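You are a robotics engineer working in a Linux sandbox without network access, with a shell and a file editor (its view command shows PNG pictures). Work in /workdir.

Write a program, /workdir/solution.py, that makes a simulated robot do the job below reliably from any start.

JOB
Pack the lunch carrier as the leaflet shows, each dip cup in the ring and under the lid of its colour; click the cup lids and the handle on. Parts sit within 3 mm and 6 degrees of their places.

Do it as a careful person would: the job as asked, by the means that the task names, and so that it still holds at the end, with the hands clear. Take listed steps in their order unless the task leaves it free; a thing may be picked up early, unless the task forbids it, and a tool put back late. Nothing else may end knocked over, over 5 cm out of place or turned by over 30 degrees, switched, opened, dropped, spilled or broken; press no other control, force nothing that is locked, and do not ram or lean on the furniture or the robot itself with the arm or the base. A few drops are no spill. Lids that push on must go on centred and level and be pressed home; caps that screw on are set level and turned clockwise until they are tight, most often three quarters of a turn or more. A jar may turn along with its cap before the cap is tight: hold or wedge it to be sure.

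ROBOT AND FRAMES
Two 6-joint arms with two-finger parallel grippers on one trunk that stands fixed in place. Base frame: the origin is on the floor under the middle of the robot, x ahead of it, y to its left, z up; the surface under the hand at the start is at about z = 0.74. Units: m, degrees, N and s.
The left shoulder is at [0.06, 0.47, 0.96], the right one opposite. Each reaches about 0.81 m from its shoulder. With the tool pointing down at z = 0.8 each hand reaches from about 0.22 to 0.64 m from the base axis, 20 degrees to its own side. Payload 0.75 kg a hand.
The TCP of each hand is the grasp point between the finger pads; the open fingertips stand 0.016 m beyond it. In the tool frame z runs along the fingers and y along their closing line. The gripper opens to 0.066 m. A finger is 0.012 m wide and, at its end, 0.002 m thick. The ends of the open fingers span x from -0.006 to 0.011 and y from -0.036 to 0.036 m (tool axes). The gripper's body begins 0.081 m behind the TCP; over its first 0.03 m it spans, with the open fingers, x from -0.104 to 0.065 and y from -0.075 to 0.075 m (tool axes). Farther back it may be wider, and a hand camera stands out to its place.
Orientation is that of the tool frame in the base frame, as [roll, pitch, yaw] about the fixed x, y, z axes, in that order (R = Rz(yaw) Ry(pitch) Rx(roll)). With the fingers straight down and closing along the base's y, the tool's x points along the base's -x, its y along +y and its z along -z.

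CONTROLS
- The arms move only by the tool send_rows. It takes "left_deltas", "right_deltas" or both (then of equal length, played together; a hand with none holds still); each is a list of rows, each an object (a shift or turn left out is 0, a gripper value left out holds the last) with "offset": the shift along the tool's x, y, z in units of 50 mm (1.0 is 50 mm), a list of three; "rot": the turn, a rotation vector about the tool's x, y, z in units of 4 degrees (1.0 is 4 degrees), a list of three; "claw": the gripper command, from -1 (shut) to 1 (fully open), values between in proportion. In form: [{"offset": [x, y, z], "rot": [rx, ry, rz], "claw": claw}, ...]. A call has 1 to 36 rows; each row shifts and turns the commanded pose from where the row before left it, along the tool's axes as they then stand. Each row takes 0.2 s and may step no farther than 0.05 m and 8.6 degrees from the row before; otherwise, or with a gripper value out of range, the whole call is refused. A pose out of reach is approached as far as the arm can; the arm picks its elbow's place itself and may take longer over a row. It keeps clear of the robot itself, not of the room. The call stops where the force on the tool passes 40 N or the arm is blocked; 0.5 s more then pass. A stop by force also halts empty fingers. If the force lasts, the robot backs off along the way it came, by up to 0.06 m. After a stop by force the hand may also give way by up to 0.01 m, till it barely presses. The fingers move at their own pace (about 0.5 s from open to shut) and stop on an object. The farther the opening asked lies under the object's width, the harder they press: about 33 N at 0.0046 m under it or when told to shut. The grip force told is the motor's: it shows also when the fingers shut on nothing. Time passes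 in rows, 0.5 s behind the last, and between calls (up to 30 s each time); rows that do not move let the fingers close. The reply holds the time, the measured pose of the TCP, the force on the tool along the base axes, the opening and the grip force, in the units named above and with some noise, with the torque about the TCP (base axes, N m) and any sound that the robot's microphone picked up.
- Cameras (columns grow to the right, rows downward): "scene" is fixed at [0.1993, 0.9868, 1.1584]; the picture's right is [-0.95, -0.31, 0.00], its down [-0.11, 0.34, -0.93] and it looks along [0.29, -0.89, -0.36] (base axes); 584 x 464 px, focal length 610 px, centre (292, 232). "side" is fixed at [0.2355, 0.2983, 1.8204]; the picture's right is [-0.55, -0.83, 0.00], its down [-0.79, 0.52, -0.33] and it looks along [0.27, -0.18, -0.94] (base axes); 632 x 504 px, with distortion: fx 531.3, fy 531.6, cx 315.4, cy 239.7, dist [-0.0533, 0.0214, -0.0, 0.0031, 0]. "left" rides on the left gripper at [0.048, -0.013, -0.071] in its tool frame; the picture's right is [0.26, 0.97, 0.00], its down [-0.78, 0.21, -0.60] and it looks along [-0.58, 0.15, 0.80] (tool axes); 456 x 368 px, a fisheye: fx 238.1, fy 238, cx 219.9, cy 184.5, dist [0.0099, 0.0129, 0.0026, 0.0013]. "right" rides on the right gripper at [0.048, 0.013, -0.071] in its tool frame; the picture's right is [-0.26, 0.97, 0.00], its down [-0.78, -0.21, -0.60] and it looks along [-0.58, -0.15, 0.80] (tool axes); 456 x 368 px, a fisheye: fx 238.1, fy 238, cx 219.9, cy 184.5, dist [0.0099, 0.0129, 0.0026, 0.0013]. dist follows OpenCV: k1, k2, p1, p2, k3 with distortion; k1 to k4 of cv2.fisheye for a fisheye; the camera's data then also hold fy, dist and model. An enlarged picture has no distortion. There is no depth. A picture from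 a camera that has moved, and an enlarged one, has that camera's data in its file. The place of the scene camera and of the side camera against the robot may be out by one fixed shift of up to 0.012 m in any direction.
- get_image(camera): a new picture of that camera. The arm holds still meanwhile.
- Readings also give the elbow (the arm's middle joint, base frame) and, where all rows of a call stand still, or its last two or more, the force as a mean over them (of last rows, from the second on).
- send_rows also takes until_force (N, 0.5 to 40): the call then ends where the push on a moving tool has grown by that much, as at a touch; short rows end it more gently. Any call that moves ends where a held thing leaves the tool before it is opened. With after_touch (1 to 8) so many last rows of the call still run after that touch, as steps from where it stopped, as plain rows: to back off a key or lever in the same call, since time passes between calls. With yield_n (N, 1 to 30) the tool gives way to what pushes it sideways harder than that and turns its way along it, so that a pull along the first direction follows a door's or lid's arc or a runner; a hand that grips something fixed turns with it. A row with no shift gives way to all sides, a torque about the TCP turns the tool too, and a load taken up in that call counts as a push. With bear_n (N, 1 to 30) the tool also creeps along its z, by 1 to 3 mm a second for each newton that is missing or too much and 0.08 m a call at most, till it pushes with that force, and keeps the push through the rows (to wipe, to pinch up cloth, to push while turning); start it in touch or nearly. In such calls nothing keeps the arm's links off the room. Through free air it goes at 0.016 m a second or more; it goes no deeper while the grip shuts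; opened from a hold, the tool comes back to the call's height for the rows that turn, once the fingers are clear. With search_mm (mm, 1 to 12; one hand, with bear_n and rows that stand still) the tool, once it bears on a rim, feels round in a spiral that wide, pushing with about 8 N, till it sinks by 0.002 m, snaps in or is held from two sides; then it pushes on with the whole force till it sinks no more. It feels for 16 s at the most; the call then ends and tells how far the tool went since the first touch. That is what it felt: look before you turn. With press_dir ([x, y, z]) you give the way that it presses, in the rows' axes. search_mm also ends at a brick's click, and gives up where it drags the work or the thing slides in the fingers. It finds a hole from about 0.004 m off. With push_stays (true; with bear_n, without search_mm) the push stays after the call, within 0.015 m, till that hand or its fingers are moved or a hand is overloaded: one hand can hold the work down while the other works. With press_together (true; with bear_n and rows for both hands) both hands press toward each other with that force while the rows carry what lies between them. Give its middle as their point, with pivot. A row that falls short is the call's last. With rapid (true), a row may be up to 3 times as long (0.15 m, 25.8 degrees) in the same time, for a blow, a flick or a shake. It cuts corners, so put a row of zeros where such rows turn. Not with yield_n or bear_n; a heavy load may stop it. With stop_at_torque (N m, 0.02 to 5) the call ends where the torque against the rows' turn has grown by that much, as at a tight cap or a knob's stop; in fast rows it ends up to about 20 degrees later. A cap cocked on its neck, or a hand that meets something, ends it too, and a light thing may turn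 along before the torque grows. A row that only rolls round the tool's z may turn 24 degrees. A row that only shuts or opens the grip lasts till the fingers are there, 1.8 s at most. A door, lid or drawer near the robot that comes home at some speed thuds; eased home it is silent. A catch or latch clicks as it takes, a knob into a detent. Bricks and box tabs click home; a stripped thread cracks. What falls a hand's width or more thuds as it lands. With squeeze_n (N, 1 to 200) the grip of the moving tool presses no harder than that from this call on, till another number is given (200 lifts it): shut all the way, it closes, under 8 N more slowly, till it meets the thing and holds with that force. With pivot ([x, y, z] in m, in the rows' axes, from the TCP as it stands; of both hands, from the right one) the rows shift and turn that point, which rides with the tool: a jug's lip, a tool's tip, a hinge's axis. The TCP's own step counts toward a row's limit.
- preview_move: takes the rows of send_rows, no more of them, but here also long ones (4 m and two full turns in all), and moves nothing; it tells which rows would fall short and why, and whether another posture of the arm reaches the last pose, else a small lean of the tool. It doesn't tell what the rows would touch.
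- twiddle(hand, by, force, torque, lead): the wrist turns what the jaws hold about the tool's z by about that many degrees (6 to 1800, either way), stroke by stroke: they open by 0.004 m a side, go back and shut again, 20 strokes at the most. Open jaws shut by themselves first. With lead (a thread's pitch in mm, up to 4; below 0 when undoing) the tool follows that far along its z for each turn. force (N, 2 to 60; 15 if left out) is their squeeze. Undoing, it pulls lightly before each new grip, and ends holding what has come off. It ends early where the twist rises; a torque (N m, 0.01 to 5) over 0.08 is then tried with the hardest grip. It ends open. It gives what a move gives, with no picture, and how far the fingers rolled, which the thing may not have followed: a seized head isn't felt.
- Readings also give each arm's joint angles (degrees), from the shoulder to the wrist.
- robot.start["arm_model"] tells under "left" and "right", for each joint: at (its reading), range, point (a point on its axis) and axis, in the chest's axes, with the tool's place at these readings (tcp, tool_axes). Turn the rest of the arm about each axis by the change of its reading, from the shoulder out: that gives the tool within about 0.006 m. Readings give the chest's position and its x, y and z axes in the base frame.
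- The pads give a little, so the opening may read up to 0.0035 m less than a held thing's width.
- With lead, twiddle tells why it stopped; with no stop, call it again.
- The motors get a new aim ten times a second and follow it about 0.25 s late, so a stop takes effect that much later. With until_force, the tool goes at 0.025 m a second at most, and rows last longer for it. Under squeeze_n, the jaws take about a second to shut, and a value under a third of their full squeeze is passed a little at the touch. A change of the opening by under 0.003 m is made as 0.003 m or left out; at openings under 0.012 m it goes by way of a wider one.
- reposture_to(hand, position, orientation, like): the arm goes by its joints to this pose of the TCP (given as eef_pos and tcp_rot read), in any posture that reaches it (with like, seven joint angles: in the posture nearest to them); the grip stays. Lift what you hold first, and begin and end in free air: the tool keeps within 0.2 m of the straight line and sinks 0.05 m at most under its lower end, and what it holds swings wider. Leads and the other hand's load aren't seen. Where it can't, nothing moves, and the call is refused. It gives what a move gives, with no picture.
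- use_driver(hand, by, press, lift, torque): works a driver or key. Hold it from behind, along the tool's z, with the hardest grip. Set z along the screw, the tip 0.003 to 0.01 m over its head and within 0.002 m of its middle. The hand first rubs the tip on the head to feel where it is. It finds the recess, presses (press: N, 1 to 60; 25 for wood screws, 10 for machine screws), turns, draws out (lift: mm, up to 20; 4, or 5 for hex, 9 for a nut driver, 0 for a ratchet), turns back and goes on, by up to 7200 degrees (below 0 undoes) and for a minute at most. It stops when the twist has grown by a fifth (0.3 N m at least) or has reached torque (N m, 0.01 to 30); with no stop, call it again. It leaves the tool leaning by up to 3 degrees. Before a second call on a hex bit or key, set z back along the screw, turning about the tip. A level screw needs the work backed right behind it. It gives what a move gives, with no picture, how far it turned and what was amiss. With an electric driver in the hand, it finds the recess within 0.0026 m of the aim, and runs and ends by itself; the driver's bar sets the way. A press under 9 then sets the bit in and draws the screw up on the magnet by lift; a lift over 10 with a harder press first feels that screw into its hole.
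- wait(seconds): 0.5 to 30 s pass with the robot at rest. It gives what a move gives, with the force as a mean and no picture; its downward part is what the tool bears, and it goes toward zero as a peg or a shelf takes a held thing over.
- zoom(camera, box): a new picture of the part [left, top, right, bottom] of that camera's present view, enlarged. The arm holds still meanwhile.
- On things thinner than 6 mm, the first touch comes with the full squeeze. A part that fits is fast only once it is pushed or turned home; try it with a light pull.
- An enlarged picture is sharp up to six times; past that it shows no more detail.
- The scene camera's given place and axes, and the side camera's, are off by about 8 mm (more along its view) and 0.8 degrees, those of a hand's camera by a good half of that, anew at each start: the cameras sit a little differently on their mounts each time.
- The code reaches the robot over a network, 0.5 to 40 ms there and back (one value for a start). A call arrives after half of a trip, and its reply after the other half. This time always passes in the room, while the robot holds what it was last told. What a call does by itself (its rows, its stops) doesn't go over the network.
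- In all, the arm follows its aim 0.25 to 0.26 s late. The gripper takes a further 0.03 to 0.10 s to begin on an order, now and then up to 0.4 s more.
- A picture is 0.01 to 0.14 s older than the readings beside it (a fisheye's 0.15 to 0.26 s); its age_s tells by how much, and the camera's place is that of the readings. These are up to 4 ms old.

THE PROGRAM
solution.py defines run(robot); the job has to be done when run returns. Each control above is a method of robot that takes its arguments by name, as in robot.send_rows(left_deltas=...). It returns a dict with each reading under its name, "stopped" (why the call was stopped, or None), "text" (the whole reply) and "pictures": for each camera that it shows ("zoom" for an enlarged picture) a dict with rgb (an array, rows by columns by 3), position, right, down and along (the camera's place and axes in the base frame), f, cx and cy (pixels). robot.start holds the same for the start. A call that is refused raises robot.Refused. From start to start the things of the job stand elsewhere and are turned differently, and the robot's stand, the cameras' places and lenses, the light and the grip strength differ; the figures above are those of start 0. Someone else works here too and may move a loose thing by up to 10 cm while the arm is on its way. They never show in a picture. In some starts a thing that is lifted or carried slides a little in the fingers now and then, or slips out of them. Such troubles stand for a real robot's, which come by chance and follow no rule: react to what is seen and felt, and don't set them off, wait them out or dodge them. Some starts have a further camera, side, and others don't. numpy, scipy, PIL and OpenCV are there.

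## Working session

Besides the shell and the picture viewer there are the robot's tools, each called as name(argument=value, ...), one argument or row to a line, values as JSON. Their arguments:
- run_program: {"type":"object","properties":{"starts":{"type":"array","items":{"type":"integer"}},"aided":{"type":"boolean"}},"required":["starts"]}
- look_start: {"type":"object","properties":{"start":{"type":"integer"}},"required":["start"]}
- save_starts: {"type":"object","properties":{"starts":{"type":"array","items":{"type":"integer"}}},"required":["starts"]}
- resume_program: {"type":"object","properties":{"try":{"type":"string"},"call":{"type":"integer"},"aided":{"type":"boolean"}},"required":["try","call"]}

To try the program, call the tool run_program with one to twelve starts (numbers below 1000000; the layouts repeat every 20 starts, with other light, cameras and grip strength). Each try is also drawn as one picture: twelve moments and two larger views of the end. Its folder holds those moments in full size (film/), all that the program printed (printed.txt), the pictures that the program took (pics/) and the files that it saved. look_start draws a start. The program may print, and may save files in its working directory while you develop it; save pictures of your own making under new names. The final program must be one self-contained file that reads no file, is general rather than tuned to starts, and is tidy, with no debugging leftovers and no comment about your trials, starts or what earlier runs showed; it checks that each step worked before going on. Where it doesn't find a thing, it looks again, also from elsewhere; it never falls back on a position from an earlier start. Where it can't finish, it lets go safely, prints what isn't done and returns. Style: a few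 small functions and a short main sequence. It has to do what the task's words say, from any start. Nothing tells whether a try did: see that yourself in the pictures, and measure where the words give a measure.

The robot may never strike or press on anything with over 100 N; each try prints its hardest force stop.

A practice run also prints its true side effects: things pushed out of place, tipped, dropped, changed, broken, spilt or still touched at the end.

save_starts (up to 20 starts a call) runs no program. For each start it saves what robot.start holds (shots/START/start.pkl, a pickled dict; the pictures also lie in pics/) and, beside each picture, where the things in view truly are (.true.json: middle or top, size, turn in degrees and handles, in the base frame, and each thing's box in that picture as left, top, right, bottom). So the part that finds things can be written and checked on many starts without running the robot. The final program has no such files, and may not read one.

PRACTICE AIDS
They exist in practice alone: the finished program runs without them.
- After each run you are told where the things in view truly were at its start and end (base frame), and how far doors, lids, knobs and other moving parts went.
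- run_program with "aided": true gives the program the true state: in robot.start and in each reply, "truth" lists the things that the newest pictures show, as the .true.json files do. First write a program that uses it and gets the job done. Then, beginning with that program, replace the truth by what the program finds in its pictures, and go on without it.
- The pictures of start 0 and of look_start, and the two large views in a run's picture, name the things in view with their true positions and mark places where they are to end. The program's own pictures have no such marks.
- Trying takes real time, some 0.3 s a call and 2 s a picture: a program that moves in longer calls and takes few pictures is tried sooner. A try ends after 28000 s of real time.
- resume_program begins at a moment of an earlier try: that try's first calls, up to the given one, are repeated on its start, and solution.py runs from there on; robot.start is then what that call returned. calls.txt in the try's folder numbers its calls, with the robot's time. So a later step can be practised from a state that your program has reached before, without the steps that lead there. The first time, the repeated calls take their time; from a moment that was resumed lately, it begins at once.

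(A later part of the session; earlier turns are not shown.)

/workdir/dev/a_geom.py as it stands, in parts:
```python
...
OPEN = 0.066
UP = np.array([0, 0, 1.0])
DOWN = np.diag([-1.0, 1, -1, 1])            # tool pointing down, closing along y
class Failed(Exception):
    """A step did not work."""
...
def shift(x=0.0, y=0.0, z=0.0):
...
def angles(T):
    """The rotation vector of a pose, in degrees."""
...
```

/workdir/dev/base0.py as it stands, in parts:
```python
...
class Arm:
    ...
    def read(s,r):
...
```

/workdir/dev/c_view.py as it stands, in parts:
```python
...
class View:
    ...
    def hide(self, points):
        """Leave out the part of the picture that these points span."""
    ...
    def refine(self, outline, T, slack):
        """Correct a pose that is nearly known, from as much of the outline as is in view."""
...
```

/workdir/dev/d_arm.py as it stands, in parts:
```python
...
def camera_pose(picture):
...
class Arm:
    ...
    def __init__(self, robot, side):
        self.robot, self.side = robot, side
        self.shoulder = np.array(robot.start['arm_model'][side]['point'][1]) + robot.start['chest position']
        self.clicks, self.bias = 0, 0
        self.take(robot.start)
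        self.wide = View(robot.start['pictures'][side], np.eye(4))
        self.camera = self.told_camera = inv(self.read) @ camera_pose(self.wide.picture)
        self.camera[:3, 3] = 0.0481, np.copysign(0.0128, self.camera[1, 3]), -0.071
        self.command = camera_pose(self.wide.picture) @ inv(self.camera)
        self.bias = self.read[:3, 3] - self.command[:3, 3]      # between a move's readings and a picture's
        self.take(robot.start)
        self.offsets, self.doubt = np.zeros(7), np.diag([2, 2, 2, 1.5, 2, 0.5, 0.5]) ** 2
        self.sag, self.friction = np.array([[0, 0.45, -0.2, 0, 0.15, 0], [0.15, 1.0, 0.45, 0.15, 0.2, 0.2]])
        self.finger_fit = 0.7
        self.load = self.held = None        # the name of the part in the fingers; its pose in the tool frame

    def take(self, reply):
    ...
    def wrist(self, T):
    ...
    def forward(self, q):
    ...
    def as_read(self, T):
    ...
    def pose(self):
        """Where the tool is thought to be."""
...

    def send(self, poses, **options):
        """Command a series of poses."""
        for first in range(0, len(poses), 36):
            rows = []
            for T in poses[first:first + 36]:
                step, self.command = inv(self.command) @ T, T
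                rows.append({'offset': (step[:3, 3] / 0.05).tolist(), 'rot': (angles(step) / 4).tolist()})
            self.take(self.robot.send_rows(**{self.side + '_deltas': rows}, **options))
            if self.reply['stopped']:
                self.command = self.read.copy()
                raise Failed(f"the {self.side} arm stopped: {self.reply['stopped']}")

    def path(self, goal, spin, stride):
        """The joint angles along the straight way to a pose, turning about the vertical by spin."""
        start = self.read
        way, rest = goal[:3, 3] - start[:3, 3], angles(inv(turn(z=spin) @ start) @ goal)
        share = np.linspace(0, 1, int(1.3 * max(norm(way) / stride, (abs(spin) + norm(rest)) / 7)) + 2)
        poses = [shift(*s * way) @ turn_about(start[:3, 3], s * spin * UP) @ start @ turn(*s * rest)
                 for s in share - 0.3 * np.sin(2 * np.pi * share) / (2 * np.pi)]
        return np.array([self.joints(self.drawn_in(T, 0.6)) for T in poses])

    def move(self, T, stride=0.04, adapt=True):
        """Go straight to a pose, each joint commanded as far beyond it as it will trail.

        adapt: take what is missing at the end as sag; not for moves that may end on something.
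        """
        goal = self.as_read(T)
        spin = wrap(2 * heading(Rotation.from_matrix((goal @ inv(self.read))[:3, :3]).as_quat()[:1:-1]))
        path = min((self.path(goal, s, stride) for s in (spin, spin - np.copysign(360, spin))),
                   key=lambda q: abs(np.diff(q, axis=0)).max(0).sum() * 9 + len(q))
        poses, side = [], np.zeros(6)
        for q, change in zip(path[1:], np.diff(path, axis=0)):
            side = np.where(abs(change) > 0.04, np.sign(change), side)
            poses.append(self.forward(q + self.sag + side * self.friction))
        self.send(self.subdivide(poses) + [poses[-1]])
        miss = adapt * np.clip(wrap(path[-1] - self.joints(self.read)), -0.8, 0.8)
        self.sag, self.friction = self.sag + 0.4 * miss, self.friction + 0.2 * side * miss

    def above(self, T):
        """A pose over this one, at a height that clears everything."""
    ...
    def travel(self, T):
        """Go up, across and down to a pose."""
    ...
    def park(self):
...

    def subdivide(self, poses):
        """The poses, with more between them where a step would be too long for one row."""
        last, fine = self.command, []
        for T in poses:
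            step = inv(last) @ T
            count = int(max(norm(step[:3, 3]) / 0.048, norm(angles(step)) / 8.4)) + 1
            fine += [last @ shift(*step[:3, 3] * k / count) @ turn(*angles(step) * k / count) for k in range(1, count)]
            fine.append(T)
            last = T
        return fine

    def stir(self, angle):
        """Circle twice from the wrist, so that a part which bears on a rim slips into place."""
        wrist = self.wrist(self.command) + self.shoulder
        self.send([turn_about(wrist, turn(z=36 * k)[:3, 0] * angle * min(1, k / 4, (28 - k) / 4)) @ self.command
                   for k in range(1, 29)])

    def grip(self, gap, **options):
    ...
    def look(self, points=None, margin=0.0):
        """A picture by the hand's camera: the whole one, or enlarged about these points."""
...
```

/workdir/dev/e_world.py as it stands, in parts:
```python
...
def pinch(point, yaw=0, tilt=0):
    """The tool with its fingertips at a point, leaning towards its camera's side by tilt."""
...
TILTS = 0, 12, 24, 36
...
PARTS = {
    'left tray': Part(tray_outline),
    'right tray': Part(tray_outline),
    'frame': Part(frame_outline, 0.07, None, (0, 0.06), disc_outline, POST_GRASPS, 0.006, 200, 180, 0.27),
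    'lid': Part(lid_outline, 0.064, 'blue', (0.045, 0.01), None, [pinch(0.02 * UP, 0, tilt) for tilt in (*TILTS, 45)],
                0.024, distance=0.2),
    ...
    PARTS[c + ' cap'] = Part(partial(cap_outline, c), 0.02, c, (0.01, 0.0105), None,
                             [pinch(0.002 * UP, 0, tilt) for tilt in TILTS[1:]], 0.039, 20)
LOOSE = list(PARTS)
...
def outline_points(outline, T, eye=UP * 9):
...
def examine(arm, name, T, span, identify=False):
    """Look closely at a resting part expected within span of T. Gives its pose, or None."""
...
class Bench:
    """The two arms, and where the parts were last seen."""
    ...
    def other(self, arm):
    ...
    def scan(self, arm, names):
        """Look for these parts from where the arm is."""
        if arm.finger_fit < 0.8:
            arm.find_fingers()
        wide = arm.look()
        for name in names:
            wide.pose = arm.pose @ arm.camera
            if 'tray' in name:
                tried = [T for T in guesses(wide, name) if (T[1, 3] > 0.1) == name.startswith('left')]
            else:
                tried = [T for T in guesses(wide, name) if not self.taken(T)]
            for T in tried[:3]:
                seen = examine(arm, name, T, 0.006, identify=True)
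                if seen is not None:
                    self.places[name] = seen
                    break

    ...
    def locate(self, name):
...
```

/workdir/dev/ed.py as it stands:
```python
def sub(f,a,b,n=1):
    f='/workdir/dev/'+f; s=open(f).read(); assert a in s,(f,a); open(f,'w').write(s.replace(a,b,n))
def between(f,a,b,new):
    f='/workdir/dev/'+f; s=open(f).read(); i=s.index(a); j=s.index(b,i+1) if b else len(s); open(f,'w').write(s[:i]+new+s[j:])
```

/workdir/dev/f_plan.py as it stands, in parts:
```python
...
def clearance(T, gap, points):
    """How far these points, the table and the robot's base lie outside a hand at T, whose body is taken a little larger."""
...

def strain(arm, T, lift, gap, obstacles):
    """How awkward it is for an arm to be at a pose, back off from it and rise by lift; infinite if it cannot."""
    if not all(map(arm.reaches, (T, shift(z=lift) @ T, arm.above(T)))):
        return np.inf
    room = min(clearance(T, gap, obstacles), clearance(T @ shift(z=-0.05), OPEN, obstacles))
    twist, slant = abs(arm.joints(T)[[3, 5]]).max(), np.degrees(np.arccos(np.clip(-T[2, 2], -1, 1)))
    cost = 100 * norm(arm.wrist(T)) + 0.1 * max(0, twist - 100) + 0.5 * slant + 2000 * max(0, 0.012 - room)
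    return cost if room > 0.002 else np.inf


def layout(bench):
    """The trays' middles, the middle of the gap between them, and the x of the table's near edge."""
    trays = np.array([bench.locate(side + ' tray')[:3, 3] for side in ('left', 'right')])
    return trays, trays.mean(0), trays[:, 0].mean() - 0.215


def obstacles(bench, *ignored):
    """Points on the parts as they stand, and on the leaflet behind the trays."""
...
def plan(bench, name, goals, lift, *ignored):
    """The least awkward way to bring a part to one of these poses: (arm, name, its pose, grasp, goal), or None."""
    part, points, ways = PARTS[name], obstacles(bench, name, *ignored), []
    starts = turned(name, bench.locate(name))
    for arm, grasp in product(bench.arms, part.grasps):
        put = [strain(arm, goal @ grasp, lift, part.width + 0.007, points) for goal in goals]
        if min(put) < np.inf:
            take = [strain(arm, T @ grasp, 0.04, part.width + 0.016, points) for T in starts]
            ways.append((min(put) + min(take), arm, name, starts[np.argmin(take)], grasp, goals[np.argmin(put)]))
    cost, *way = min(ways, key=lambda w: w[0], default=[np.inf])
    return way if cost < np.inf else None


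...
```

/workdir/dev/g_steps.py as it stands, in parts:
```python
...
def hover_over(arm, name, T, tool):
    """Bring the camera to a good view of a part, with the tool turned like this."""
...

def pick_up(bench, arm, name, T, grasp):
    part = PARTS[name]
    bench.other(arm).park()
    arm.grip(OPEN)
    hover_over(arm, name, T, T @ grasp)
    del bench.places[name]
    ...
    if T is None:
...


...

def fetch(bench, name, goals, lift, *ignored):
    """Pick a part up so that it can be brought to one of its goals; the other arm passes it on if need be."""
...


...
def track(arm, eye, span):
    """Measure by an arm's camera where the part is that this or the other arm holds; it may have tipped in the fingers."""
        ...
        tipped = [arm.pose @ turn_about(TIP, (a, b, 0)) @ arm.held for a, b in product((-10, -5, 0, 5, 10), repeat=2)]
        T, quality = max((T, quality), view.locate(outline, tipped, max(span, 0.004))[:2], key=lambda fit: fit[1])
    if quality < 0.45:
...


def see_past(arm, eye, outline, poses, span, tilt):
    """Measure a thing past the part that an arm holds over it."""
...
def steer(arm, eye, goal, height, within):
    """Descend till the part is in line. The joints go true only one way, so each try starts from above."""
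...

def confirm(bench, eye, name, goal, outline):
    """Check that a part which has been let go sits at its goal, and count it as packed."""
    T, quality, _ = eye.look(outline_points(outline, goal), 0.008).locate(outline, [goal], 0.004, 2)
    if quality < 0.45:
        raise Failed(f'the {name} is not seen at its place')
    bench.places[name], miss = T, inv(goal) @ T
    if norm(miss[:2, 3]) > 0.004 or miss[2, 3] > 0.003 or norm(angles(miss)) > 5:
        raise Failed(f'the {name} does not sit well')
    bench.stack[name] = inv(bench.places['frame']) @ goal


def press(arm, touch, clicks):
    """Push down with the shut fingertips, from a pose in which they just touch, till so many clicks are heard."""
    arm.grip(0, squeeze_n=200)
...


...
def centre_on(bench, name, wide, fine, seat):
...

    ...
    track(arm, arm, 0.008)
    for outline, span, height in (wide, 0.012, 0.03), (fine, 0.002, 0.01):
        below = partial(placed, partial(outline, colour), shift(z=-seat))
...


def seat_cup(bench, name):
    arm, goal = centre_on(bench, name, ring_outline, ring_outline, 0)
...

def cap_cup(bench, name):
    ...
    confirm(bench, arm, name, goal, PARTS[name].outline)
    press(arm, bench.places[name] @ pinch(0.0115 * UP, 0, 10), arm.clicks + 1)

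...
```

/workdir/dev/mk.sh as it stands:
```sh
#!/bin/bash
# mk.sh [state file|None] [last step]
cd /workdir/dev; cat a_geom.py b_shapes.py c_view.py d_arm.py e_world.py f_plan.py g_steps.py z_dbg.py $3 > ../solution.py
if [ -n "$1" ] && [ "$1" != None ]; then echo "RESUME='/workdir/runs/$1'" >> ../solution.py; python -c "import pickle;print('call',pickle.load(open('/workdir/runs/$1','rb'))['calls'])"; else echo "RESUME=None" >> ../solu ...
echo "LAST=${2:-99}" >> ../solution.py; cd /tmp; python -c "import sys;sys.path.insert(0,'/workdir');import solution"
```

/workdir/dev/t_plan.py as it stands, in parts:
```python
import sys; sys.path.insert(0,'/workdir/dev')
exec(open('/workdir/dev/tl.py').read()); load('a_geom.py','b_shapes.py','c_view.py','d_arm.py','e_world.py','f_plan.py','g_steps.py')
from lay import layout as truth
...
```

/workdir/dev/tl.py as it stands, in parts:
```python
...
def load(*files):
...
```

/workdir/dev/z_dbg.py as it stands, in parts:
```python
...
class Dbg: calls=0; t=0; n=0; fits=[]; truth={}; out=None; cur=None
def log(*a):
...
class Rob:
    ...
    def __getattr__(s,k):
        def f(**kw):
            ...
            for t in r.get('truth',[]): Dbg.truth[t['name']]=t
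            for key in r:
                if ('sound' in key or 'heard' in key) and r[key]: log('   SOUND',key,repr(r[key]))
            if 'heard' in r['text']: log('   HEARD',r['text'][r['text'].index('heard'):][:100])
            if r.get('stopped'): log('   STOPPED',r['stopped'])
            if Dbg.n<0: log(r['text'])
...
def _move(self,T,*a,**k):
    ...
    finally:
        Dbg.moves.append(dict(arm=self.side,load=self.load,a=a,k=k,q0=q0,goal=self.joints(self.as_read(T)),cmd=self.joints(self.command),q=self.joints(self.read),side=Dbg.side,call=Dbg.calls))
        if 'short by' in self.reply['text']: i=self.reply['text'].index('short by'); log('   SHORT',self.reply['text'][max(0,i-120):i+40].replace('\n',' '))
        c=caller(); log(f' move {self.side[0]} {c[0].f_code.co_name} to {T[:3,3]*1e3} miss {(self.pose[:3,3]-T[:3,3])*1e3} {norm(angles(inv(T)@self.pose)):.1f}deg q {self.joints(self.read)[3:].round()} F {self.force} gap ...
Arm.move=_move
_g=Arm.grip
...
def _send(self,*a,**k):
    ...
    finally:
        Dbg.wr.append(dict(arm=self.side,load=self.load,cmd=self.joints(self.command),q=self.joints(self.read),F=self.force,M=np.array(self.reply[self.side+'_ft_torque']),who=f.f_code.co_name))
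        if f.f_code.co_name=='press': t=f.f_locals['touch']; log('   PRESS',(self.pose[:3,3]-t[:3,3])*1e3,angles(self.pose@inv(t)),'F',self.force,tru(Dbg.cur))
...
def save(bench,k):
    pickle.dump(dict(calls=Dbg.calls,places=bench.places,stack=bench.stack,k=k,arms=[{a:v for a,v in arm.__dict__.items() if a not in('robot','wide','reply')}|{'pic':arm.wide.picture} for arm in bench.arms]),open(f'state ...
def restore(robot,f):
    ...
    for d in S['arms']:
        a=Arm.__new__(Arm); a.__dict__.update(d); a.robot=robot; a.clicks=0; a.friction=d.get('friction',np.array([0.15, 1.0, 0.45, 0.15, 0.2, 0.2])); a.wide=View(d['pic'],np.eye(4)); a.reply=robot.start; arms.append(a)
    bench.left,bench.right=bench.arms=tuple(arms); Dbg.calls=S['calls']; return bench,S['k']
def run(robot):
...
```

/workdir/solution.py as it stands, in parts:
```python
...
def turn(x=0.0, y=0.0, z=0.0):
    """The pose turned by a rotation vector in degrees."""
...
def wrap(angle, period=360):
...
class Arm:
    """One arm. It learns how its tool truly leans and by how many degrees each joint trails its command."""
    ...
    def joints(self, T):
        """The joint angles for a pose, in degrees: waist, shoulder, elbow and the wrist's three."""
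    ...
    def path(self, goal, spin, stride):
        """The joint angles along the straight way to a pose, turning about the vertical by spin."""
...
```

```bash
cd /workdir/dev; cat > x_sync.py <<'E'
def run(robot):
    robot=Rob(robot); b=Bench(robot); a=b.left; out=open('o.txt','w')
    def rep(s): print(s,'read-cmd',(a.read[:3,3]-a.command[:3,3])*1e3,angles(a.read@inv(a.command)),'read',a.read[:3,3]*1e3,a.force,'|',a.reply['stopped'],'|',[(k,a.reply[k]) for k in a.reply if 'reach' in k or 'short' in k],a.reply['t'],file=out,flush=True)
    def probe(s):
        for p in [(.45,.3,1.05),(.4,.4,1.0),(.5,.35,.97),(.45,.3,1.05)]:
            a.send(a.subdivide([shift(*p)@DOWN]*2)); rep(s)
    def sync():
        try:
            T=a.read.copy()
            a.take(robot.reposture_to(hand='left',position=T[:3,3].tolist(),orientation=Rotation.from_matrix(T[:3,:3]).as_euler('xyz',degrees=True).tolist(),like=a.reply['left_joint angles'])); a.command=T; rep('sync'); print(a.reply['text'][-300:],file=out)
        except robot.Refused as e: print('refused',e,file=out)
    probe('before'); probe('before'); c=a.command
    a.send(a.subdivide([shift(.23)@c])+[shift(.23)@c]); rep('far')
    sync(); probe('after')
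    c=a.command; a.send(a.subdivide([shift(.23)@c,c])); rep('far and back'); probe('after2')
    a.grip(0)
    T=shift(.39,.23,.79)@DOWN
    a.travel(T); rep('low'); sync()
    try:
        for k in range(18): a.send([shift(z=-.006)@a.command]); rep('press')
    except Failed as e: rep('stop'); print(a.reply['text'],file=out)
    sync()
    a.send([a.command]); rep('zero')
    a.send([shift(z=.04)@a.command]); rep('up')
    a.move(a.above(T)); probe('after stop'); sync(); probe('synced')
E
./mk.sh None 99 x_sync.py
```

```text
(no output)
```

run_program(
  starts=[0],
  aided=true,
)

```text
start 0: the program ran to its end; ended at 57 s after 54 calls; force stops 0; side effects: none; picture: runs/027_start0/film.png
truly, at the start (base frame, m): carrier frame middle [0.491, 0.145, 0.824], turned -113.0 degrees; blue rice tin middle [0.45, 0.48, 0.769], turned -90.0 degrees; red adobo tin middle [0.61, 0.48, 0.769], turned -90.0 degrees; yellow dip tin middle [0.433, -0.064, 0.769], turned 90.0 degrees; red dip cup middle [0.631, 0.297, 0.757], turned 140.0 degrees; yellow dip cup middle [0.386, 0.337, 0.757], turned 89.0 degrees; green dip cup middle [0.558, 0.357, 0.757], turned 140.0 degrees; carrier lid middle [0.595, -0.09, 0.759], turned 1.0 degrees; red cup lid middle [0.453, 0.353, 0.749], turned 71.0 degrees; yellow cup lid middle [0.6, -0.322, 0.745], turned 6.0 degrees; green cup lid middle [0.673, -0.237, 0.749], turned -16.0 degrees; carrier handle middle [0.475, -0.24, 0.775], turned 0.0 degrees; carrier lid tray middle [0.53, -0.14, 0.748], turned -90.0 degrees; rice and adobo tray middle [0.53, 0.43, 0.746], turned -90.0 degrees
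truly, at the end (base frame, m): carrier frame middle [0.491, 0.145, 0.824], turned -113.0 degrees; blue rice tin middle [0.45, 0.48, 0.769], turned -90.0 degrees; red adobo tin middle [0.61, 0.48, 0.769], turned -90.0 degrees; yellow dip tin middle [0.433, -0.064, 0.769], turned 90.0 degrees; red dip cup middle [0.631, 0.297, 0.757], turned 140.0 degrees; yellow dip cup middle [0.386, 0.337, 0.757], turned 89.0 degrees; green dip cup middle [0.558, 0.357, 0.757], turned 140.0 degrees; carrier lid middle [0.595, -0.09, 0.759], turned 1.0 degrees; red cup lid middle [0.453, 0.353, 0.749], turned 71.0 degrees; yellow cup lid middle [0.6, -0.322, 0.745], turned 6.0 degrees; green cup lid middle [0.673, -0.237, 0.749], turned -16.0 degrees; carrier handle middle [0.475, -0.24, 0.775], turned 0.0 degrees; rice and adobo tray middle [0.53, 0.43, 0.746], turned -90.0 degrees; carrier lid tray middle [0.53, -0.14, 0.748], turned -90.0 degrees; lunch carrier leaflet middle [0.823, 0.131, 0.873], turned -91.0 degrees
```

```bash
cd /workdir/runs; grep -v '^left_\|^right_\|^chest\|^t:' 027_start0/o.txt | sed -E 's/ +/ /g' | cut -c1-330
```

```text
before read-cmd [-3.2 -0.7 2. ] [-0.1 0.4 0. ] read [ 446.8 299.3 1052. ] [-11.6 4.9 -4.4] | None | [] 1.4
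before read-cmd [ 3.2 -3.3 -5.9] [-0.2 1.2 0. ] read [403.2 396.7 994.1] [12.6 -3.7 3.6] | None | [] 2.8
before read-cmd [-2.4 0.1 1.9] [-0.5 0.1 -0.1] read [497.6 350.1 971.9] [-14. 4.2 -5.6] | None | [] 4.1
before read-cmd [ -0.8 -1.8 -12.8] [ 0.3 1.9 -0.1] read [ 449.2 298.2 1037.2] [-1.7 0.3 -7.3] | None | [] 5.5
before read-cmd [ -0.7 -2. -12.2] [ 0.3 1.8 -0.1] read [ 449.3 298. 1037.8] [ 0. 0.3 -6.2] | None | [] 6.4
before read-cmd [ 1.9 -3. -3.6] [-0.2 1.1 0. ] read [401.9 397. 996.4] [12.2 -2.2 3.4] | None | [] 7.8
before read-cmd [-1.6 0.7 1.2] [-0.5 0.1 -0.1] read [498.4 350.7 971.2] [-13.9 4.2 -4.1] | None | [] 9.1
before read-cmd [ 2.1 -1.2 -12.6] [ 0.3 1.9 -0.1] read [ 452.1 298.8 1037.4] [-1.1 1.5 -8. ] | None | [] 10.4
far read-cmd [-116.6 -4. 1. ] [-0.5 -0.2 -0. ] read [ 563.4 296. 1051. ] [-5.6 1. -0.3] | None | [('left hand out of reach, approached as far as the arm can', 'row 3 (row 3: the arm is stretched; short by 0.026 m and 0.0 degrees)')] 11.8
sync read-cmd [ 1. -0.2 -12.4] [ 0.5 1.6 -0. ] read [ 564.4 295.8 1038.6] [ 2. -0.9 0.7] | None | [] 12.6
.8, -1.1, -1.8]
after read-cmd [ 0.5 0.3 -24.1] [ 1.2 3.1 -0. ] read [ 450.5 300.3 1025.9] [ 3. -0.3 -3.9] | None | [] 14.2
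after read-cmd [ 0.1 -2.1 -12.3] [0.3 1.8 0.1] read [400.1 397.9 987.7] [12.2 -3.7 2.3] | None | [] 15.5
after read-cmd [-3. 2. -7.2] [ 0.1 0.7 -0. ] read [497. 352. 962.8] [-14.6 4.8 -4.2] | None | [] 16.9
after read-cmd [ 1. 0.8 -20.3] [ 1. 2.5 -0. ] read [ 451. 300.8 1029.7] [-0.7 0.7 -8.3] | None | [] 18.2
far and back read-cmd [113.2 -1.5 -11.6] [0.4 1.6 0.1] read [ 563.2 298.5 1038.4] [-12.2 4.1 -5.1] | None | [('left hand out of reach, approached as far as the arm can', 'row 3 (row 3: the arm is stretched; short by 0.02 m and 0.0 degrees)')] 19.5
after2 read-cmd [115. -2.2 -10.6] [0.2 1. 0.1] read [ 565. 297.8 1039.4] [ 5.6 -1.7 3.1] | None | [] 20.4
after2 read-cmd [113.2 -3.2 -28.2] [0.5 3.6 0.1] read [513.2 396.8 971.8] [ 2.5 -0.7 -4.2] | None | [] 22.0
after2 read-cmd [115.4 2.5 -19. ] [ 0.3 1.9 -0. ] read [615.4 352.5 951. ] [ 5.1 -1. 1. ] | None | [] 23.6
after2 read-cmd [125.2 5.3 -40.9] [ 0.9 3.1 -0.1] read [ 575.2 305.3 1009.1] [-0.4 0.9 -5.9] | None | [('left hand out of reach, approached as far as the arm can', 'row 3 (row 3: the arm is stretched; short by 0.012 m and 0.0 degrees)')] 24.7
low read-cmd [188.9 76.3 246.7] [-0. 0.3 -0.2] read [ 572.6 305.4 1031.2] [ 0.8 -0.8 2.1] | None | [('left hand out of reach, approached as far as the arm can', 'row 1 (row 1: the arm is stretched; short by 0.045 m and 0.0 degrees)')] 27.4
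sync read-cmd [ 1.9 -0.5 -18.4] [ 0.6 1.9 -0. ] read [ 574.5 304.9 1012.8] [-3.4 1.4 -3.5] | None | [] 28.2
0.9, -0.4, -0.4]
press read-cmd [ 1.4 -0.4 -28.6] [ 1.1 3.3 -0. ] read [574. 305. 996.6] [19.2 -5.3 4.4] | None | [] 28.9
press read-cmd [ 2. -0.7 -27.4] [ 1. 2.9 -0. ] read [574.6 304.7 991.8] [26.4 -7.6 7.1] | None | [] 29.7
press read-cmd [ 1.8 -0.7 -27.8] [ 1. 2.9 -0. ] read [574.4 304.7 985.4] [27.2 -8.3 6.4] | None | [] 30.4
press read-cmd [ 2.1 -0.5 -27.1] [ 1. 2.9 -0. ] read [574.7 304.9 980.1] [28.5 -8.8 6.1] | None | [] 31.1
press read-cmd [ 1.8 -0.4 -27.4] [ 1. 2.9 -0. ] read [574.4 305. 973.8] [28.7 -7.9 5.7] | None | [] 32.0
press read-cmd [ 1.9 -0.9 -27.9] [ 1. 2.9 -0. ] read [574.5 304.5 967.3] [27.8 -9.4 5.3] | None | [] 32.7
press read-cmd [ 0.5 -0.5 -27.4] [ 1. 2.9 -0. ] read [573.1 304.9 961.8] [26.9 -8.6 4.8] | None | [] 33.5
press read-cmd [ 0.2 -0.4 -27. ] [ 1. 2.8 -0.1] read [572.8 305. 956.2] [28.2 -8.4 4.3] | None | [] 34.2
press read-cmd [ 0. -0.5 -27.1] [ 1. 2.9 -0.1] read [572.6 304.9 950.1] [26.2 -8.5 4.5] | None | [] 34.9
press read-cmd [ -0.3 -0.4 -27.1] [ 1. 2.9 -0.1] read [572.3 305. 944.1] [25.5 -7.6 4.5] | None | [] 35.7
press read-cmd [ -0.2 -0.6 -25.2] [ 1. 2.8 -0.1] read [572.4 304.8 940. ] [21.7 -6.6 3.2] | None | [] 36.4
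press read-cmd [ -0.5 -0.3 -25.9] [ 1. 2.8 -0.1] read [572.1 305.1 933.3] [24.9 -7.5 3.1] | None | [] 37.1
press read-cmd [ -1. -0.2 -26.5] [ 1. 2.9 -0.1] read [571.6 305.2 926.7] [25.4 -6.3 2.7] | None | [] 37.9
press read-cmd [ -1.5 0. -26.2] [ 1. 2.8 -0.1] read [571.1 305.4 921. ] [24.8 -6.8 1.9] | None | [] 38.6
press read-cmd [ -2.8 0.3 -26.3] [ 1. 2.9 -0.1] read [569.8 305.7 914.9] [24.2 -7.2 1.2] | None | [] 39.4
press read-cmd [ -2.3 0.2 -23.7] [ 0.9 2.7 -0.1] read [570.3 305.6 911.5] [19.1 -5.5 0.7] | None | [] 40.1
press read-cmd [ -1.9 -0.2 -20.7] [ 0.8 2.4 -0.1] read [570.7 305.2 908.5] [19.7 -6.5 1.7] | None | [] 40.9
press read-cmd [ -1.7 0.1 -19.9] [ 0.8 2.2 -0.1] read [570.9 305.5 903.3] [17.8 -6.3 1.8] | None | [] 41.7
sync read-cmd [-0.7 0. -5. ] [ 0.1 0.5 -0. ] read [570.2 305.5 898.3] [-5.7 1.5 0.9] | None | [] 42.5
-0.3, 0.0, 0.9]
zero read-cmd [-0.8 -0.1 -5.3] [ 0.2 0.5 -0. ] read [570.1 305.4 898. ] [-5.2 1.5 1.2] | None | [] 43.2
up read-cmd [ -2.1 0.3 -16.1] [ 0.5 1.7 -0. ] read [568.8 305.8 927.2] [-16. 4.1 -5.3] | None | [] 43.9
after stop read-cmd [-0.4 -1.2 -6.4] [0.3 0.7 0.1] read [ 449.6 298.8 1043.6] [-13. 4.7 -6.8] | None | [] 47.4
after stop read-cmd [ 2.6 -0.9 -11.6] [0.4 1.9 0.1] read [402.6 399.1 988.4] [13. -3.8 2.6] | None | [] 48.8
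after stop read-cmd [-1.5 2.2 -7. ] [0.3 0.8 0.1] read [498.5 352.2 963. ] [-14.2 4.7 -5. ] | None | [] 50.1
after stop read-cmd [ 0.9 0.7 -21.4] [1.1 2.5 0.1] read [ 450.9 300.7 1028.6] [-1.2 2. -7. ] | None | [] 51.4
sync read-cmd [ 0.3 -0.1 -1.9] [ 0.1 0.3 -0. ] read [ 451.2 300.6 1026.7] [-0.3 -0.1 3.6] | None | [] 52.2
[-1.1, -0.2, 0.8]
synced read-cmd [ 1. 0.2 -20.7] [1.1 2.8 0.1] read [ 451. 300.2 1029.3] [ 3.8 -2.8 -3.5] | None | [] 53.2
synced read-cmd [ -0. -0.7 -11. ] [0.3 1.8 0.1] read [400. 399.3 989. ] [12.2 -2.9 2.9] | None | [] 54.6
synced read-cmd [-2.2 1.5 -7.3] [ 0.1 0.7 -0. ] read [497.8 351.5 962.7] [-14.5 4.6 -5.1] | None | [] 55.9
synced read-cmd [ 1.9 -1.2 -22.9] [ 1. 2.5 -0. ] read [ 451.9 298.8 1027.1] [-0.9 0.7 -7.1] | None | [] 57.3
```

```bash
cd /tmp; cat > /tmp/d2.py <<'E'
import sys,re; sys.path.insert(0,'/workdir')
from solution import *
np.set_printoptions(precision=2,suppress=True)
a=Arm.__new__(Arm); a.shoulder=np.array([.06,.47,.96]); R={}
for l in open('/workdir/runs/027_start0/o.txt'):
    m=re.match(r'(before|after stop|after|synced) read-cmd \[(.*?)\] \[(.*?)\] read \[(.*?)\]',l)
    if m:
        d,r,p=(np.array(m[i].split(),float) for i in (2,3,4)); C=shift(*(p-d)/1e3)@DOWN; T=shift(*p/1e3)@turn(*r)@DOWN
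        print(m[1],(p-d).round(),wrap(a.joints(C)-a.joints(T)))
import pickle
for r in '024_start0','024_start1','024_start2','024_start3':
  for k in 1,4,9:
    try: S=pickle.load(open(f'/workdir/runs/{r}/state{k}.pkl','rb'))
    except: continue
    for A in S['arms']: print(r,k,A['side'],A['sag'],A['friction'])
E
python /tmp/d2.py
```

```text
before [ 450.  300. 1050.] [ 0.14 -0.3  -0.04  0.25 -0.58  0.15]
before [ 400.  400. 1000.] [ 0.17  1.66  0.82  0.45 -0.3   0.08]
before [500. 350. 970.] [-0.16 -0.55 -0.48  0.52 -0.04 -0.34]
before [ 450.  300. 1050.] [ 0.04  1.3  -0.61  0.48  0.05 -0.05]
before [ 450.  300. 1050.] [ 0.08  1.27 -0.54  0.45  0.04 -0.02]
before [ 400.  400. 1000.] [ 0.18  1.26  0.79  0.43 -0.57  0.09]
before [500. 350. 970.] [-0.26 -0.41 -0.4   0.52  0.02 -0.44]
before [ 450.  300. 1050.] [-0.19  1.8   0.16  0.48 -0.22 -0.28]
after [ 450.  300. 1050.] [-0.13  2.45 -1.14  0.13  0.27 -0.13]
after [ 400.  400. 1000.] [ 0.29  1.77 -0.3   0.08  0.25  0.37]
after [500. 350. 970.] [-0.18  0.07 -1.29  0.09  0.66 -0.2 ]
after [ 450.  300. 1050.] [-0.19  2.03 -1.    0.07  0.34 -0.19]
after stop [ 450.  300. 1050.] [ 0.17  0.54 -0.46  0.01  0.24  0.27]
after stop [ 400.  400. 1000.] [ 0.06  2.22  0.38 -0.   -0.1   0.16]
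after stop [500. 350. 970.] [-0.18  0.44 -0.68 -0.08  0.27 -0.07]
after stop [ 450.  300. 1050.] [-0.13  2.06 -1.18 -0.01  0.5  -0.03]
synced [ 450.  300. 1050.] [-0.13  2.31 -0.68  0.11 -0.01 -0.03]
synced [ 400.  400. 1000.] [ 0.07  1.65 -0.2   0.07  0.03  0.15]
synced [500. 350. 970.] [-0.15  0.25 -1.03  0.09  0.58 -0.16]
synced [ 450.  300. 1050.] [ 0.01  2.38 -0.99  0.08  0.68  0.01]
024_start0 1 left [-0.11  0.14 -0.3   0.33  0.21 -0.12] [0.11 0.85 0.61 0.11 0.24 0.19]
024_start0 1 right [ 0.14  0.05 -0.29 -0.06  0.1   0.21] [0.08 0.88 0.43 0.07 0.17 0.11]
024_start1 1 left [-0.35  0.18 -0.02  0.46  0.12 -0.52] [-0.02  0.88  0.42  0.24  0.23 -0.06]
024_start1 1 right [-0.05  0.32  0.17 -0.04 -0.3  -0.14] [ 0.12  0.58  0.16  0.1  -0.02  0.09]
024_start1 4 left [-0.15  0.94  0.09  0.12 -0.05 -0.22] [0.15 1.04 0.54 0.54 0.29 0.33]
024_start1 4 right [ 0.06 -0.35 -0.63  0.01  0.23  0.04] [-0.03  0.78  0.32 -0.23  0.33  0.29]
024_start1 9 left [-0.12  0.86  0.48 -0.66 -0.13  0.16] [0.1  1.13 0.54 0.26 0.27 0.34]
024_start1 9 right [ 0.01  0.37 -0.79  0.22  0.3   0.12] [-0.07  0.8   0.71 -0.08  0.48  0.03]
024_start2 1 left [-0.34  0.25 -0.08  0.35  0.02 -0.48] [-0.02  0.82  0.6   0.19  0.35 -0.04]
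024_start2 1 right [ 0.22  0.2  -0.29 -0.18  0.23  0.28] [-0.    0.81  0.27  0.11  0.25  0.03]
024_start3 1 left [-0.42  0.03 -0.39  0.42  0.19 -0.46] [-0.06  0.82  0.53  0.06  0.22 -0.03]
024_start3 1 right [ 0.13 -0.13 -0.64  0.05  0.23  0.11] [0.1  0.96 0.57 0.07 0.24 0.14]
```

```bash
cd /workdir/dev
python - <<'E'
from ed import *
sub('d_arm.py','''        self.command = camera_pose(self.wide.picture) @ inv(self.camera)
        self.bias = self.read[:3, 3] - self.command[:3, 3]      # between a move's readings and a picture's
        self.take(robot.start)
''','''        self.bias = (self.read - camera_pose(self.wide.picture) @ inv(self.camera))[:3, 3]     # of readings against pictures
        self.take(robot.start)
        self.command = None                 # the pose last commanded, when it is known
''')
sub('d_arm.py','[[0, 0.45, -0.2, 0, 0.15, 0], [0.15, 1.0, 0.45, 0.15, 0.2, 0.2]]','[[0, 1.25, -0.6, 0, 0.35, 0], [0.15, 0.95, 0.5, 0.15, 0.25, 0.2]]')
between('d_arm.py','    def send(','    def path(','''    def anchor(self):
        """Command the arm outright to stay where it is, so that the steps which follow start from a known pose."""
        self.command = self.forward(self.joints(self.read) + self.sag)
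        with suppress(self.robot.Refused):
            self.take(self.robot.reposture_to(
                hand=self.side, position=self.command[:3, 3].tolist(), like=self.reply[self.side + '_joint angles'],
                orientation=Rotation.from_matrix(self.command[:3, :3]).as_euler('xyz', degrees=True).tolist()))

    def send(self, poses):
        """Command a series of poses, with more between them where a step is too long for one row."""
        rows = []
        for T in poses:
            step, self.command = inv(self.command) @ T, T
            count = int(max(norm(step[:3, 3]) / 0.048, norm(angles(step)) / 8.4)) + 1
            for k in range(count):
                offset = step[:3, 3] @ turn(*angles(step) * k / count)[:3, :3]
                rows.append({'offset': (offset / count / 0.05).tolist(), 'rot': (angles(step) / count / 4).tolist()})
        for first in range(0, len(rows), 36):
            self.take(self.robot.send_rows(**{self.side + '_deltas': rows[first:first + 36]}))
            if self.reply['stopped'] or 'out of reach' in self.reply['text']:
                self.command = None
                raise Failed(f"the {self.side} arm stopped: {self.reply['stopped'] or 'out of reach'}")

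''')
between('d_arm.py','    def subdivide(','    def stir(','')
sub('d_arm.py','''        goal = self.as_read(T)
''','''        if self.command is None:
            self.anchor()
        goal = self.as_read(T)
''')
sub('d_arm.py','self.send(self.subdivide(poses) + [poses[-1]])','self.send(poses + [poses[-1]])')
sub('d_arm.py','self.sag, self.friction = self.sag + 0.4 * miss, self.friction + 0.2 * side * miss','self.sag, self.friction = self.sag + 0.4 * miss, np.maximum(0.05, self.friction + 0.2 * side * miss)')

sub('e_world.py',"[pinch(0.002 * UP, 0, tilt) for tilt in TILTS[1:]], 0.039, 20)","[pinch(0.002 * UP, 0, tilt) for tilt in TILTS], 0.039, 20)")
sub('e_world.py','''        wide = arm.look()
''','''        wide = arm.look()
        if len(self.stack) > 1:
            wide.hide(np.concatenate([outline_points(PARTS[name].outline, self.places[name]) for name in self.stack]))
''')
sub('e_world.py','''                    self.places[name] = seen
''','''                    ray = seen[:3, 3] - wide.pose[:3, 3]
                    self.places[name] = shift(*ray * (T - seen)[2, 3] / ray[2]) @ seen      # resting, along the line of sight
''')

between('f_plan.py','def strain(','def layout(','''def strain(arm, T, lift, gap, obstacles, least=0.002):
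    """How awkward it is for an arm to be at a pose, back off from it and rise by lift; infinite if it cannot."""
    if not all(map(arm.reaches, (T, shift(z=lift) @ T, arm.above(T)))):
        return np.inf
    room = min(clearance(T, gap, obstacles), clearance(T @ shift(z=-0.05), OPEN, obstacles))
    twist, slant = abs(arm.joints(T)[[3, 5]]).max(), np.degrees(np.arccos(np.clip(-T[2, 2], -1, 1)))
    cost = 100 * norm(arm.wrist(T)) + 0.1 * max(0, twist - 100) + slant + 2000 * max(0, 0.012 - room)
    return cost if room > least else np.inf


''')
sub('f_plan.py','take = [strain(arm, T @ grasp, 0.04, part.width + 0.016, points) for T in starts]','take = [strain(arm, T @ grasp, 0.04, part.width + 0.016, points, -0.004) for T in starts]')

between('g_steps.py','def pick_up(','def fetch(','''def holds(arm, name):
    """Shut the fingers, and tell whether they stop on this part."""
    part = PARTS[name]
    arm.grip(0, squeeze_n=part.squeeze)
    return part.width - min(0.005, 0.6 * part.width) < arm.gap < part.width + 0.004


def pick_up(bench, arm, name, T, grasp):
    part = PARTS[name]
    bench.other(arm).park()
    arm.grip(OPEN)
    hover_over(arm, name, T, T @ grasp)
    del bench.places[name]
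    T = examine(arm, name, T, 0.02)
    if T is None:
        raise Failed(f'the {name} is not where it was')
    arm.move(T @ grasp @ shift(z=-0.05))
    room = clearance(T @ grasp, part.width + 0.016, obstacles(bench))
    arm.grip(part.width + np.clip(0.008 + room, 0.009, 0.016))
    T, quality, _ = arm.look(outline_points(part.outline, T), 0.006).refine(part.outline, T, 0.002)
    if quality < 0.45:
        raise Failed(f'the {name} has moved')
    arm.move(T @ grasp @ shift(z=-0.04 if name == 'frame' else -0.025), 0.012)
    arm.move(T @ grasp, 0.01, adapt=False)
    if not holds(arm, name):
        raise Failed(f'the fingers missed the {name}')
    arm.load, arm.held = name, inv(arm.pose) @ T
    arm.move(shift(z=0.04) @ arm.pose, 0.012)


def let_go(arm):
    arm.grip(arm.gap + 0.009)
    arm.load = None
    arm.move(arm.pose @ shift(z=-0.05), 0.015)


def set_down(bench, arm, goal):
    name = arm.load
    arm.travel(shift(z=0.045) @ goal @ inv(arm.held))
    with suppress(Failed):
        track(arm, arm, 0.015)
    arm.move(shift(z=0.018) @ goal @ inv(arm.held), 0.012)
    arm.move(shift(z=-0.004) @ goal @ inv(arm.held), 0.008, adapt=False)
    let_go(arm)
    seen = examine(arm, name, goal, 0.025)
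    if seen is not None:
        bench.places[name] = seen


''')
sub('g_steps.py','view.locate(outline, tipped, max(span, 0.004))','view.locate(outline, tipped, max(span, 0.008))')
between('g_steps.py','def confirm(','def press(','''def confirm(bench, eye, name, goal, outline):
    """Check that a part which has been let go sits at its goal, and count it as packed."""
    bench.stack.pop(name, None)
    T, quality, _ = eye.look(outline_points(outline, goal), 0.008).locate(outline, [goal], 0.004, 2)
    if quality < 0.45:
        raise Failed(f'the {name} is not seen at its place')
    bench.places[name], miss = T, inv(goal) @ T
    if norm(miss[:2, 3]) > 0.004 or miss[2, 3] > 0.003 or norm(angles(miss)) > 5:
        raise Failed(f'the {name} does not sit well')
    bench.stack[name] = inv(bench.places['frame']) @ goal


''')
between('g_steps.py','    for outline, span, height in (wide','def seat_cup(','''    for outline, span, height, within in (wide, 0.012, 0.03, 0.01), (fine, 0.002, 0.01, 0.0012):
        below = partial(placed, partial(outline, colour), shift(z=-seat))
        goal[:3, 3] = see_past(arm, arm, below, [goal], span, 0.5)[0][:3, 3]
        steer(arm, arm, goal, height, within)
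    tool = goal @ inv(arm.held)
    for height in 0.003, 0, -0.002:
        arm.move(shift(z=height) @ tool, 0.006, adapt=False)
        arm.stir(1.0)
        miss = inv(goal) @ track(arm, arm, 0.002)
        if miss[2, 3] < 0.0035 and norm(angles(miss)) < 6:
            let_go(arm)
            return arm, goal
    raise Failed(f'the {name} does not slip into place')


''')
sub('g_steps.py','pinch(0.0115 * UP, 0, 10)','pinch(0.0105 * UP)')
sub('z_dbg.py',"cmd=self.joints(self.command),q=self.joints(self.read),side=","cmd=self.command is not None and self.joints(self.command),q=self.joints(self.read),side=")
sub('z_dbg.py',"Dbg.wr.append(","if self.command is not None: Dbg.wr.append(")
sub('z_dbg.py',"if 'short by' in self.reply['text']: i=self.reply['text'].index('short by'); log('   SHORT',self.reply['text'][max(0,i-120):i+40].replace('\\n',' '))\n        ","")
sub('z_dbg.py',"            if r.get('stopped'):","            for key in r:\n                if 'reach' in key: log('   SHORT',r[key])\n            if k=='reposture_to': log('   ANCHOR')\n            if r.get('stopped'):")
E
./mk.sh None 99; python t_plan.py 0 1 2 4 12 13 18
```

```text
0 ycap:R12(16)->0.36,0.09(13) ycap:L0(14)->0.51,0.40(16) gcap:R24(15)->0.36,0.09(12) gcap:L24(20)->0.53,0.55(9) ffra:L0(108)->0.40,0.11(81)
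    btin:L0(26)0(17)w56 rtin:L0(49)0(17)w56 ytin:L12(20)12(25)w50
    rcup:L12(16)12(6) ycup:L12(14)12(7) gcup:L12(29)12(6) rcap:L0(33)0(4) ycap:L0(71)0(4) gcap:L0(34)0(4)
    rcup:L12(16)12(6) ycup:L12(14)12(7) gcup:L12(29)12(6) rcap:L0(33)0(4) ycap:L0(71)0(4) gcap:L0(34)0(4)
    llid:R36(32)36(19)w57 hhan:R45(45)45(15)w56 47s
1 ycap:R0(11)->0.26,0.02(24) ycap:L0(15)->0.43,0.35(12) gcap:R0(20)->0.26,0.02(24) gcap:L24(17)->0.43,0.50(9) ffra:L0(115)->0.31,0.07(45)
    btin:L0(26)0(17)w56 rtin:L0(49)0(17)w56 ytin:R0(16)0(29)w56
    rcup:L12(12)12(6) ycup:L12(32)12(7) gcup:L12(30)12(6) rcap:L0(32)0(4) ycap:L0(71)0(4) gcap:L0(34)0(4)
    rcup:L12(12)12(6) ycup:L12(32)12(7) gcup:L12(30)12(6) rcap:L0(32)0(4) ycap:L0(71)0(4) gcap:L0(34)0(4)
    llid:R12(42)12(22)w44 hhan:R0(33)90(8)w125 67s
2 ycap:R12(8)->0.36,0.05(8) ycap:L0(4)->0.47,0.40(30) gcap:R12(6)->0.36,0.05(8) gcap:L12(10)->0.64,0.34(14) ffra:L0(113)->0.40,0.11(81)
    btin:L0(43)0(17)w56 rtin:L0(68)0(17)w56 ytin:L24(23)24(19)w57
    rcup:L24(12)24(5) ycup:L12(22)12(7) gcup:L12(33)12(6) rcap:L0(21)0(4) ycap:L0(73)0(4) gcap:L0(23)0(4)
    rcup:L24(12)24(6) ycup:L12(22)12(7) gcup:L12(33)12(6) rcap:L0(21)0(4) ycap:L0(73)0(4) gcap:L0(23)0(4)
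    llid:R36(36)36(19)w57 hhan:R45(45)45(15)w56 36s
4 ycap:R0(19)->0.31,0.03(15) ycap:L0(21)->0.37,0.29(25) gcap:R0(12)->0.31,0.03(15) gcap:L0(21)->0.48,0.36(12) ffra:L0(85)->0.35,0.06(45)
    btin:L0(24)0(17)w56 rtin:L0(56)0(17)w56 ytin:R0(16)0(29)w56
    rcup:L12(32)12(6) ycup:L12(20)12(7) gcup:L12(28)12(6) rcap:L0(17)0(4) ycap:L0(22)0(4) gcap:L0(73)0(4)
    rcup:L12(32)12(6) ycup:L12(20)12(7) gcup:L12(28)12(6) rcap:L0(17)0(4) ycap:L0(22)0(4) gcap:L0(73)0(4)
    llid:R24(47)24(20)w42 hhan:R30(55)30(16)w48 38s
12 ycap:R0(14)->0.36,-0.00(45) ycap:L0(42)->0.53,0.30(12) gcap:R12(15)->0.36,-0.00(36) gcap:L0(42)->0.46,0.25(17) ffra:L12(116)->0.40,0.07(71)
    btin:L0(26)0(17)w56 rtin:L0(66)0(17)w56 ytin:R24(33)24(23)w59
    rcup:L12(25)12(6) ycup:L24(12)24(10) gcup:L12(16)12(6) rcap:L0(12)0(4) ycap:L0(52)0(4) gcap:L0(36)0(4)
    rcup:L12(25)12(6) ycup:L12(4)12(7) gcup:L12(16)12(6) rcap:L0(12)0(4) ycap:L0(52)0(4) gcap:L12(33)12(7)
    llid:R24(28)24(20)w42 hhan:R30(59)30(16)w48 50s
13 ycap:R0(26)->0.31,0.06(9) ycap:L0(7)->0.52,0.35(31) gcap:R12(18)->0.31,0.06(11) gcap:L0(7)->0.48,0.41(5) ffra:L0(113)->0.35,0.11(45)
    btin:L0(26)0(17)w56 rtin:L0(56)0(17)w56 ytin:L12(22)12(25)w38
    rcup:L12(10)12(6) ycup:L12(13)12(7) gcup:L12(11)12(6) rcap:L0(27)0(4) ycap:L0(21)0(4) gcap:L0(73)0(4)
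    rcup:L12(10)12(6) ycup:L12(13)12(7) gcup:L12(11)12(6) rcap:L0(27)0(4) ycap:L0(21)0(4) gcap:L0(73)0(4)
    llid:R36(50)36(19)w57 hhan:R0(45)90(9)w125 55s
18 ycap:R0(15)->0.26,0.07(21) ycap:L0(13)->0.43,0.30(12) gcap:R0(12)->0.26,0.07(21) gcap:L24(17)->0.43,0.45(9) ffra:L0(103)->0.31,0.01(35)
    btin:L0(26)0(17)w56 rtin:L0(49)0(17)w56 ytin:R0(16)0(29)w56
    rcup:L12(11)12(6) ycup:L12(26)12(7) gcup:L12(30)12(6) rcap:L0(26)0(4) ycap:L0(71)0(4) gcap:L0(33)0(4)
    rcup:L12(11)12(6) ycup:L12(26)12(7) gcup:L12(30)12(6) rcap:L0(26)0(4) ycap:L0(71)0(4) gcap:L0(33)0(4)
    llid:R0(61)0(26)w44 hhan:R0(33)0(24)w46 58s
```

```bash
cd /workdir/dev; python - <<'E'
from ed import *
sub('f_plan.py',' + slant + ',' + 0.5 * slant + ')
sub('z_dbg.py',"a.reply=robot.start; arms.append(a)","a.reply=robot.start; arms.append(a)\n        if not S.get('ver'): a.command=None; a.sag,a.friction=np.array([[0, 1.25, -0.6, 0, 0.35, 0], [0.15, 0.95, 0.5, 0.15, 0.25, 0.2]])")
sub('z_dbg.py',"dict(calls=Dbg.calls,","dict(ver=1,calls=Dbg.calls,")
E
./mk.sh 024_start1/state10.pkl 99
```

```text
call 420
```

resume_program(
  try="024_start1",
  call=420,
  aided=true,
)

```text
start 1: the program ran to its end; ended at 714 s after 74 calls; force stops 0; side effects: baon lid is still touched; picture: runs/028_start1/film.png
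truly, at the start (base frame, m): carrier frame middle [0.486, 0.112, 0.824], turned -5.0 degrees; blue rice tin middle [0.35, 0.43, 0.769], turned -90.0 degrees; red adobo tin middle [0.51, 0.43, 0.769], turned -90.0 degrees; yellow dip tin middle [0.333, -0.108, 0.769], turned -84.0 degrees; red dip cup middle [0.572, 0.309, 0.757], turned 117.0 degrees; yellow dip cup middle [0.322, 0.306, 0.757], turned -108.0 degrees; green dip cup middle [0.465, 0.285, 0.757], turned -90.0 degrees; carrier lid middle [0.508, -0.125, 0.759], turned 83.0 degrees; red cup lid middle [0.397, 0.285, 0.749], turned -90.0 degrees; yellow cup lid middle [0.426, -0.373, 0.745], turned -71.0 degrees; green cup lid middle [0.543, -0.248, 0.749], turned -170.0 degrees; carrier handle middle [0.339, -0.294, 0.755], turned 118.0 degrees; carrier lid tray middle [0.43, -0.19, 0.748], turned -90.0 degrees; rice and adobo tray middle [0.43, 0.38, 0.746], turned -90.0 degrees
truly, at the end (base frame, m): carrier frame middle [0.282, 0.041, 0.824], turned 6.0 degrees; blue rice tin middle [0.281, 0.041, 0.772], turned -174.0 degrees; red adobo tin middle [0.282, 0.04, 0.817], turned -174.0 degrees; yellow dip tin middle [0.283, 0.042, 0.862], turned 6.0 degrees; red dip cup middle [0.256, 0.021, 0.858], turned -3.0 degrees; yellow dip cup middle [0.28, 0.075, 0.858], turned 21.0 degrees; green dip cup middle [0.315, 0.027, 0.858], turned -94.0 degrees; carrier lid middle [0.283, 0.038, 0.9], turned 105.0 degrees; red cup lid middle [0.256, 0.021, 0.871], turned 155.0 degrees; yellow cup lid middle [0.28, 0.075, 0.871], turned 15.0 degrees; green cup lid middle [0.315, 0.027, 0.871], turned 138.0 degrees; carrier handle middle [0.339, -0.294, 0.755], turned 118.0 degrees; rice and adobo tray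 middle [0.431, 0.38, 0.746], turned -90.0 degrees; carrier lid tray middle [0.43, -0.19, 0.748], turned -90.0 degrees; lunch carrier leaflet middle [0.722, 0.11, 0.873], turned -92.0 degrees
step 11 Failed('the lid is caught on its way down')
```

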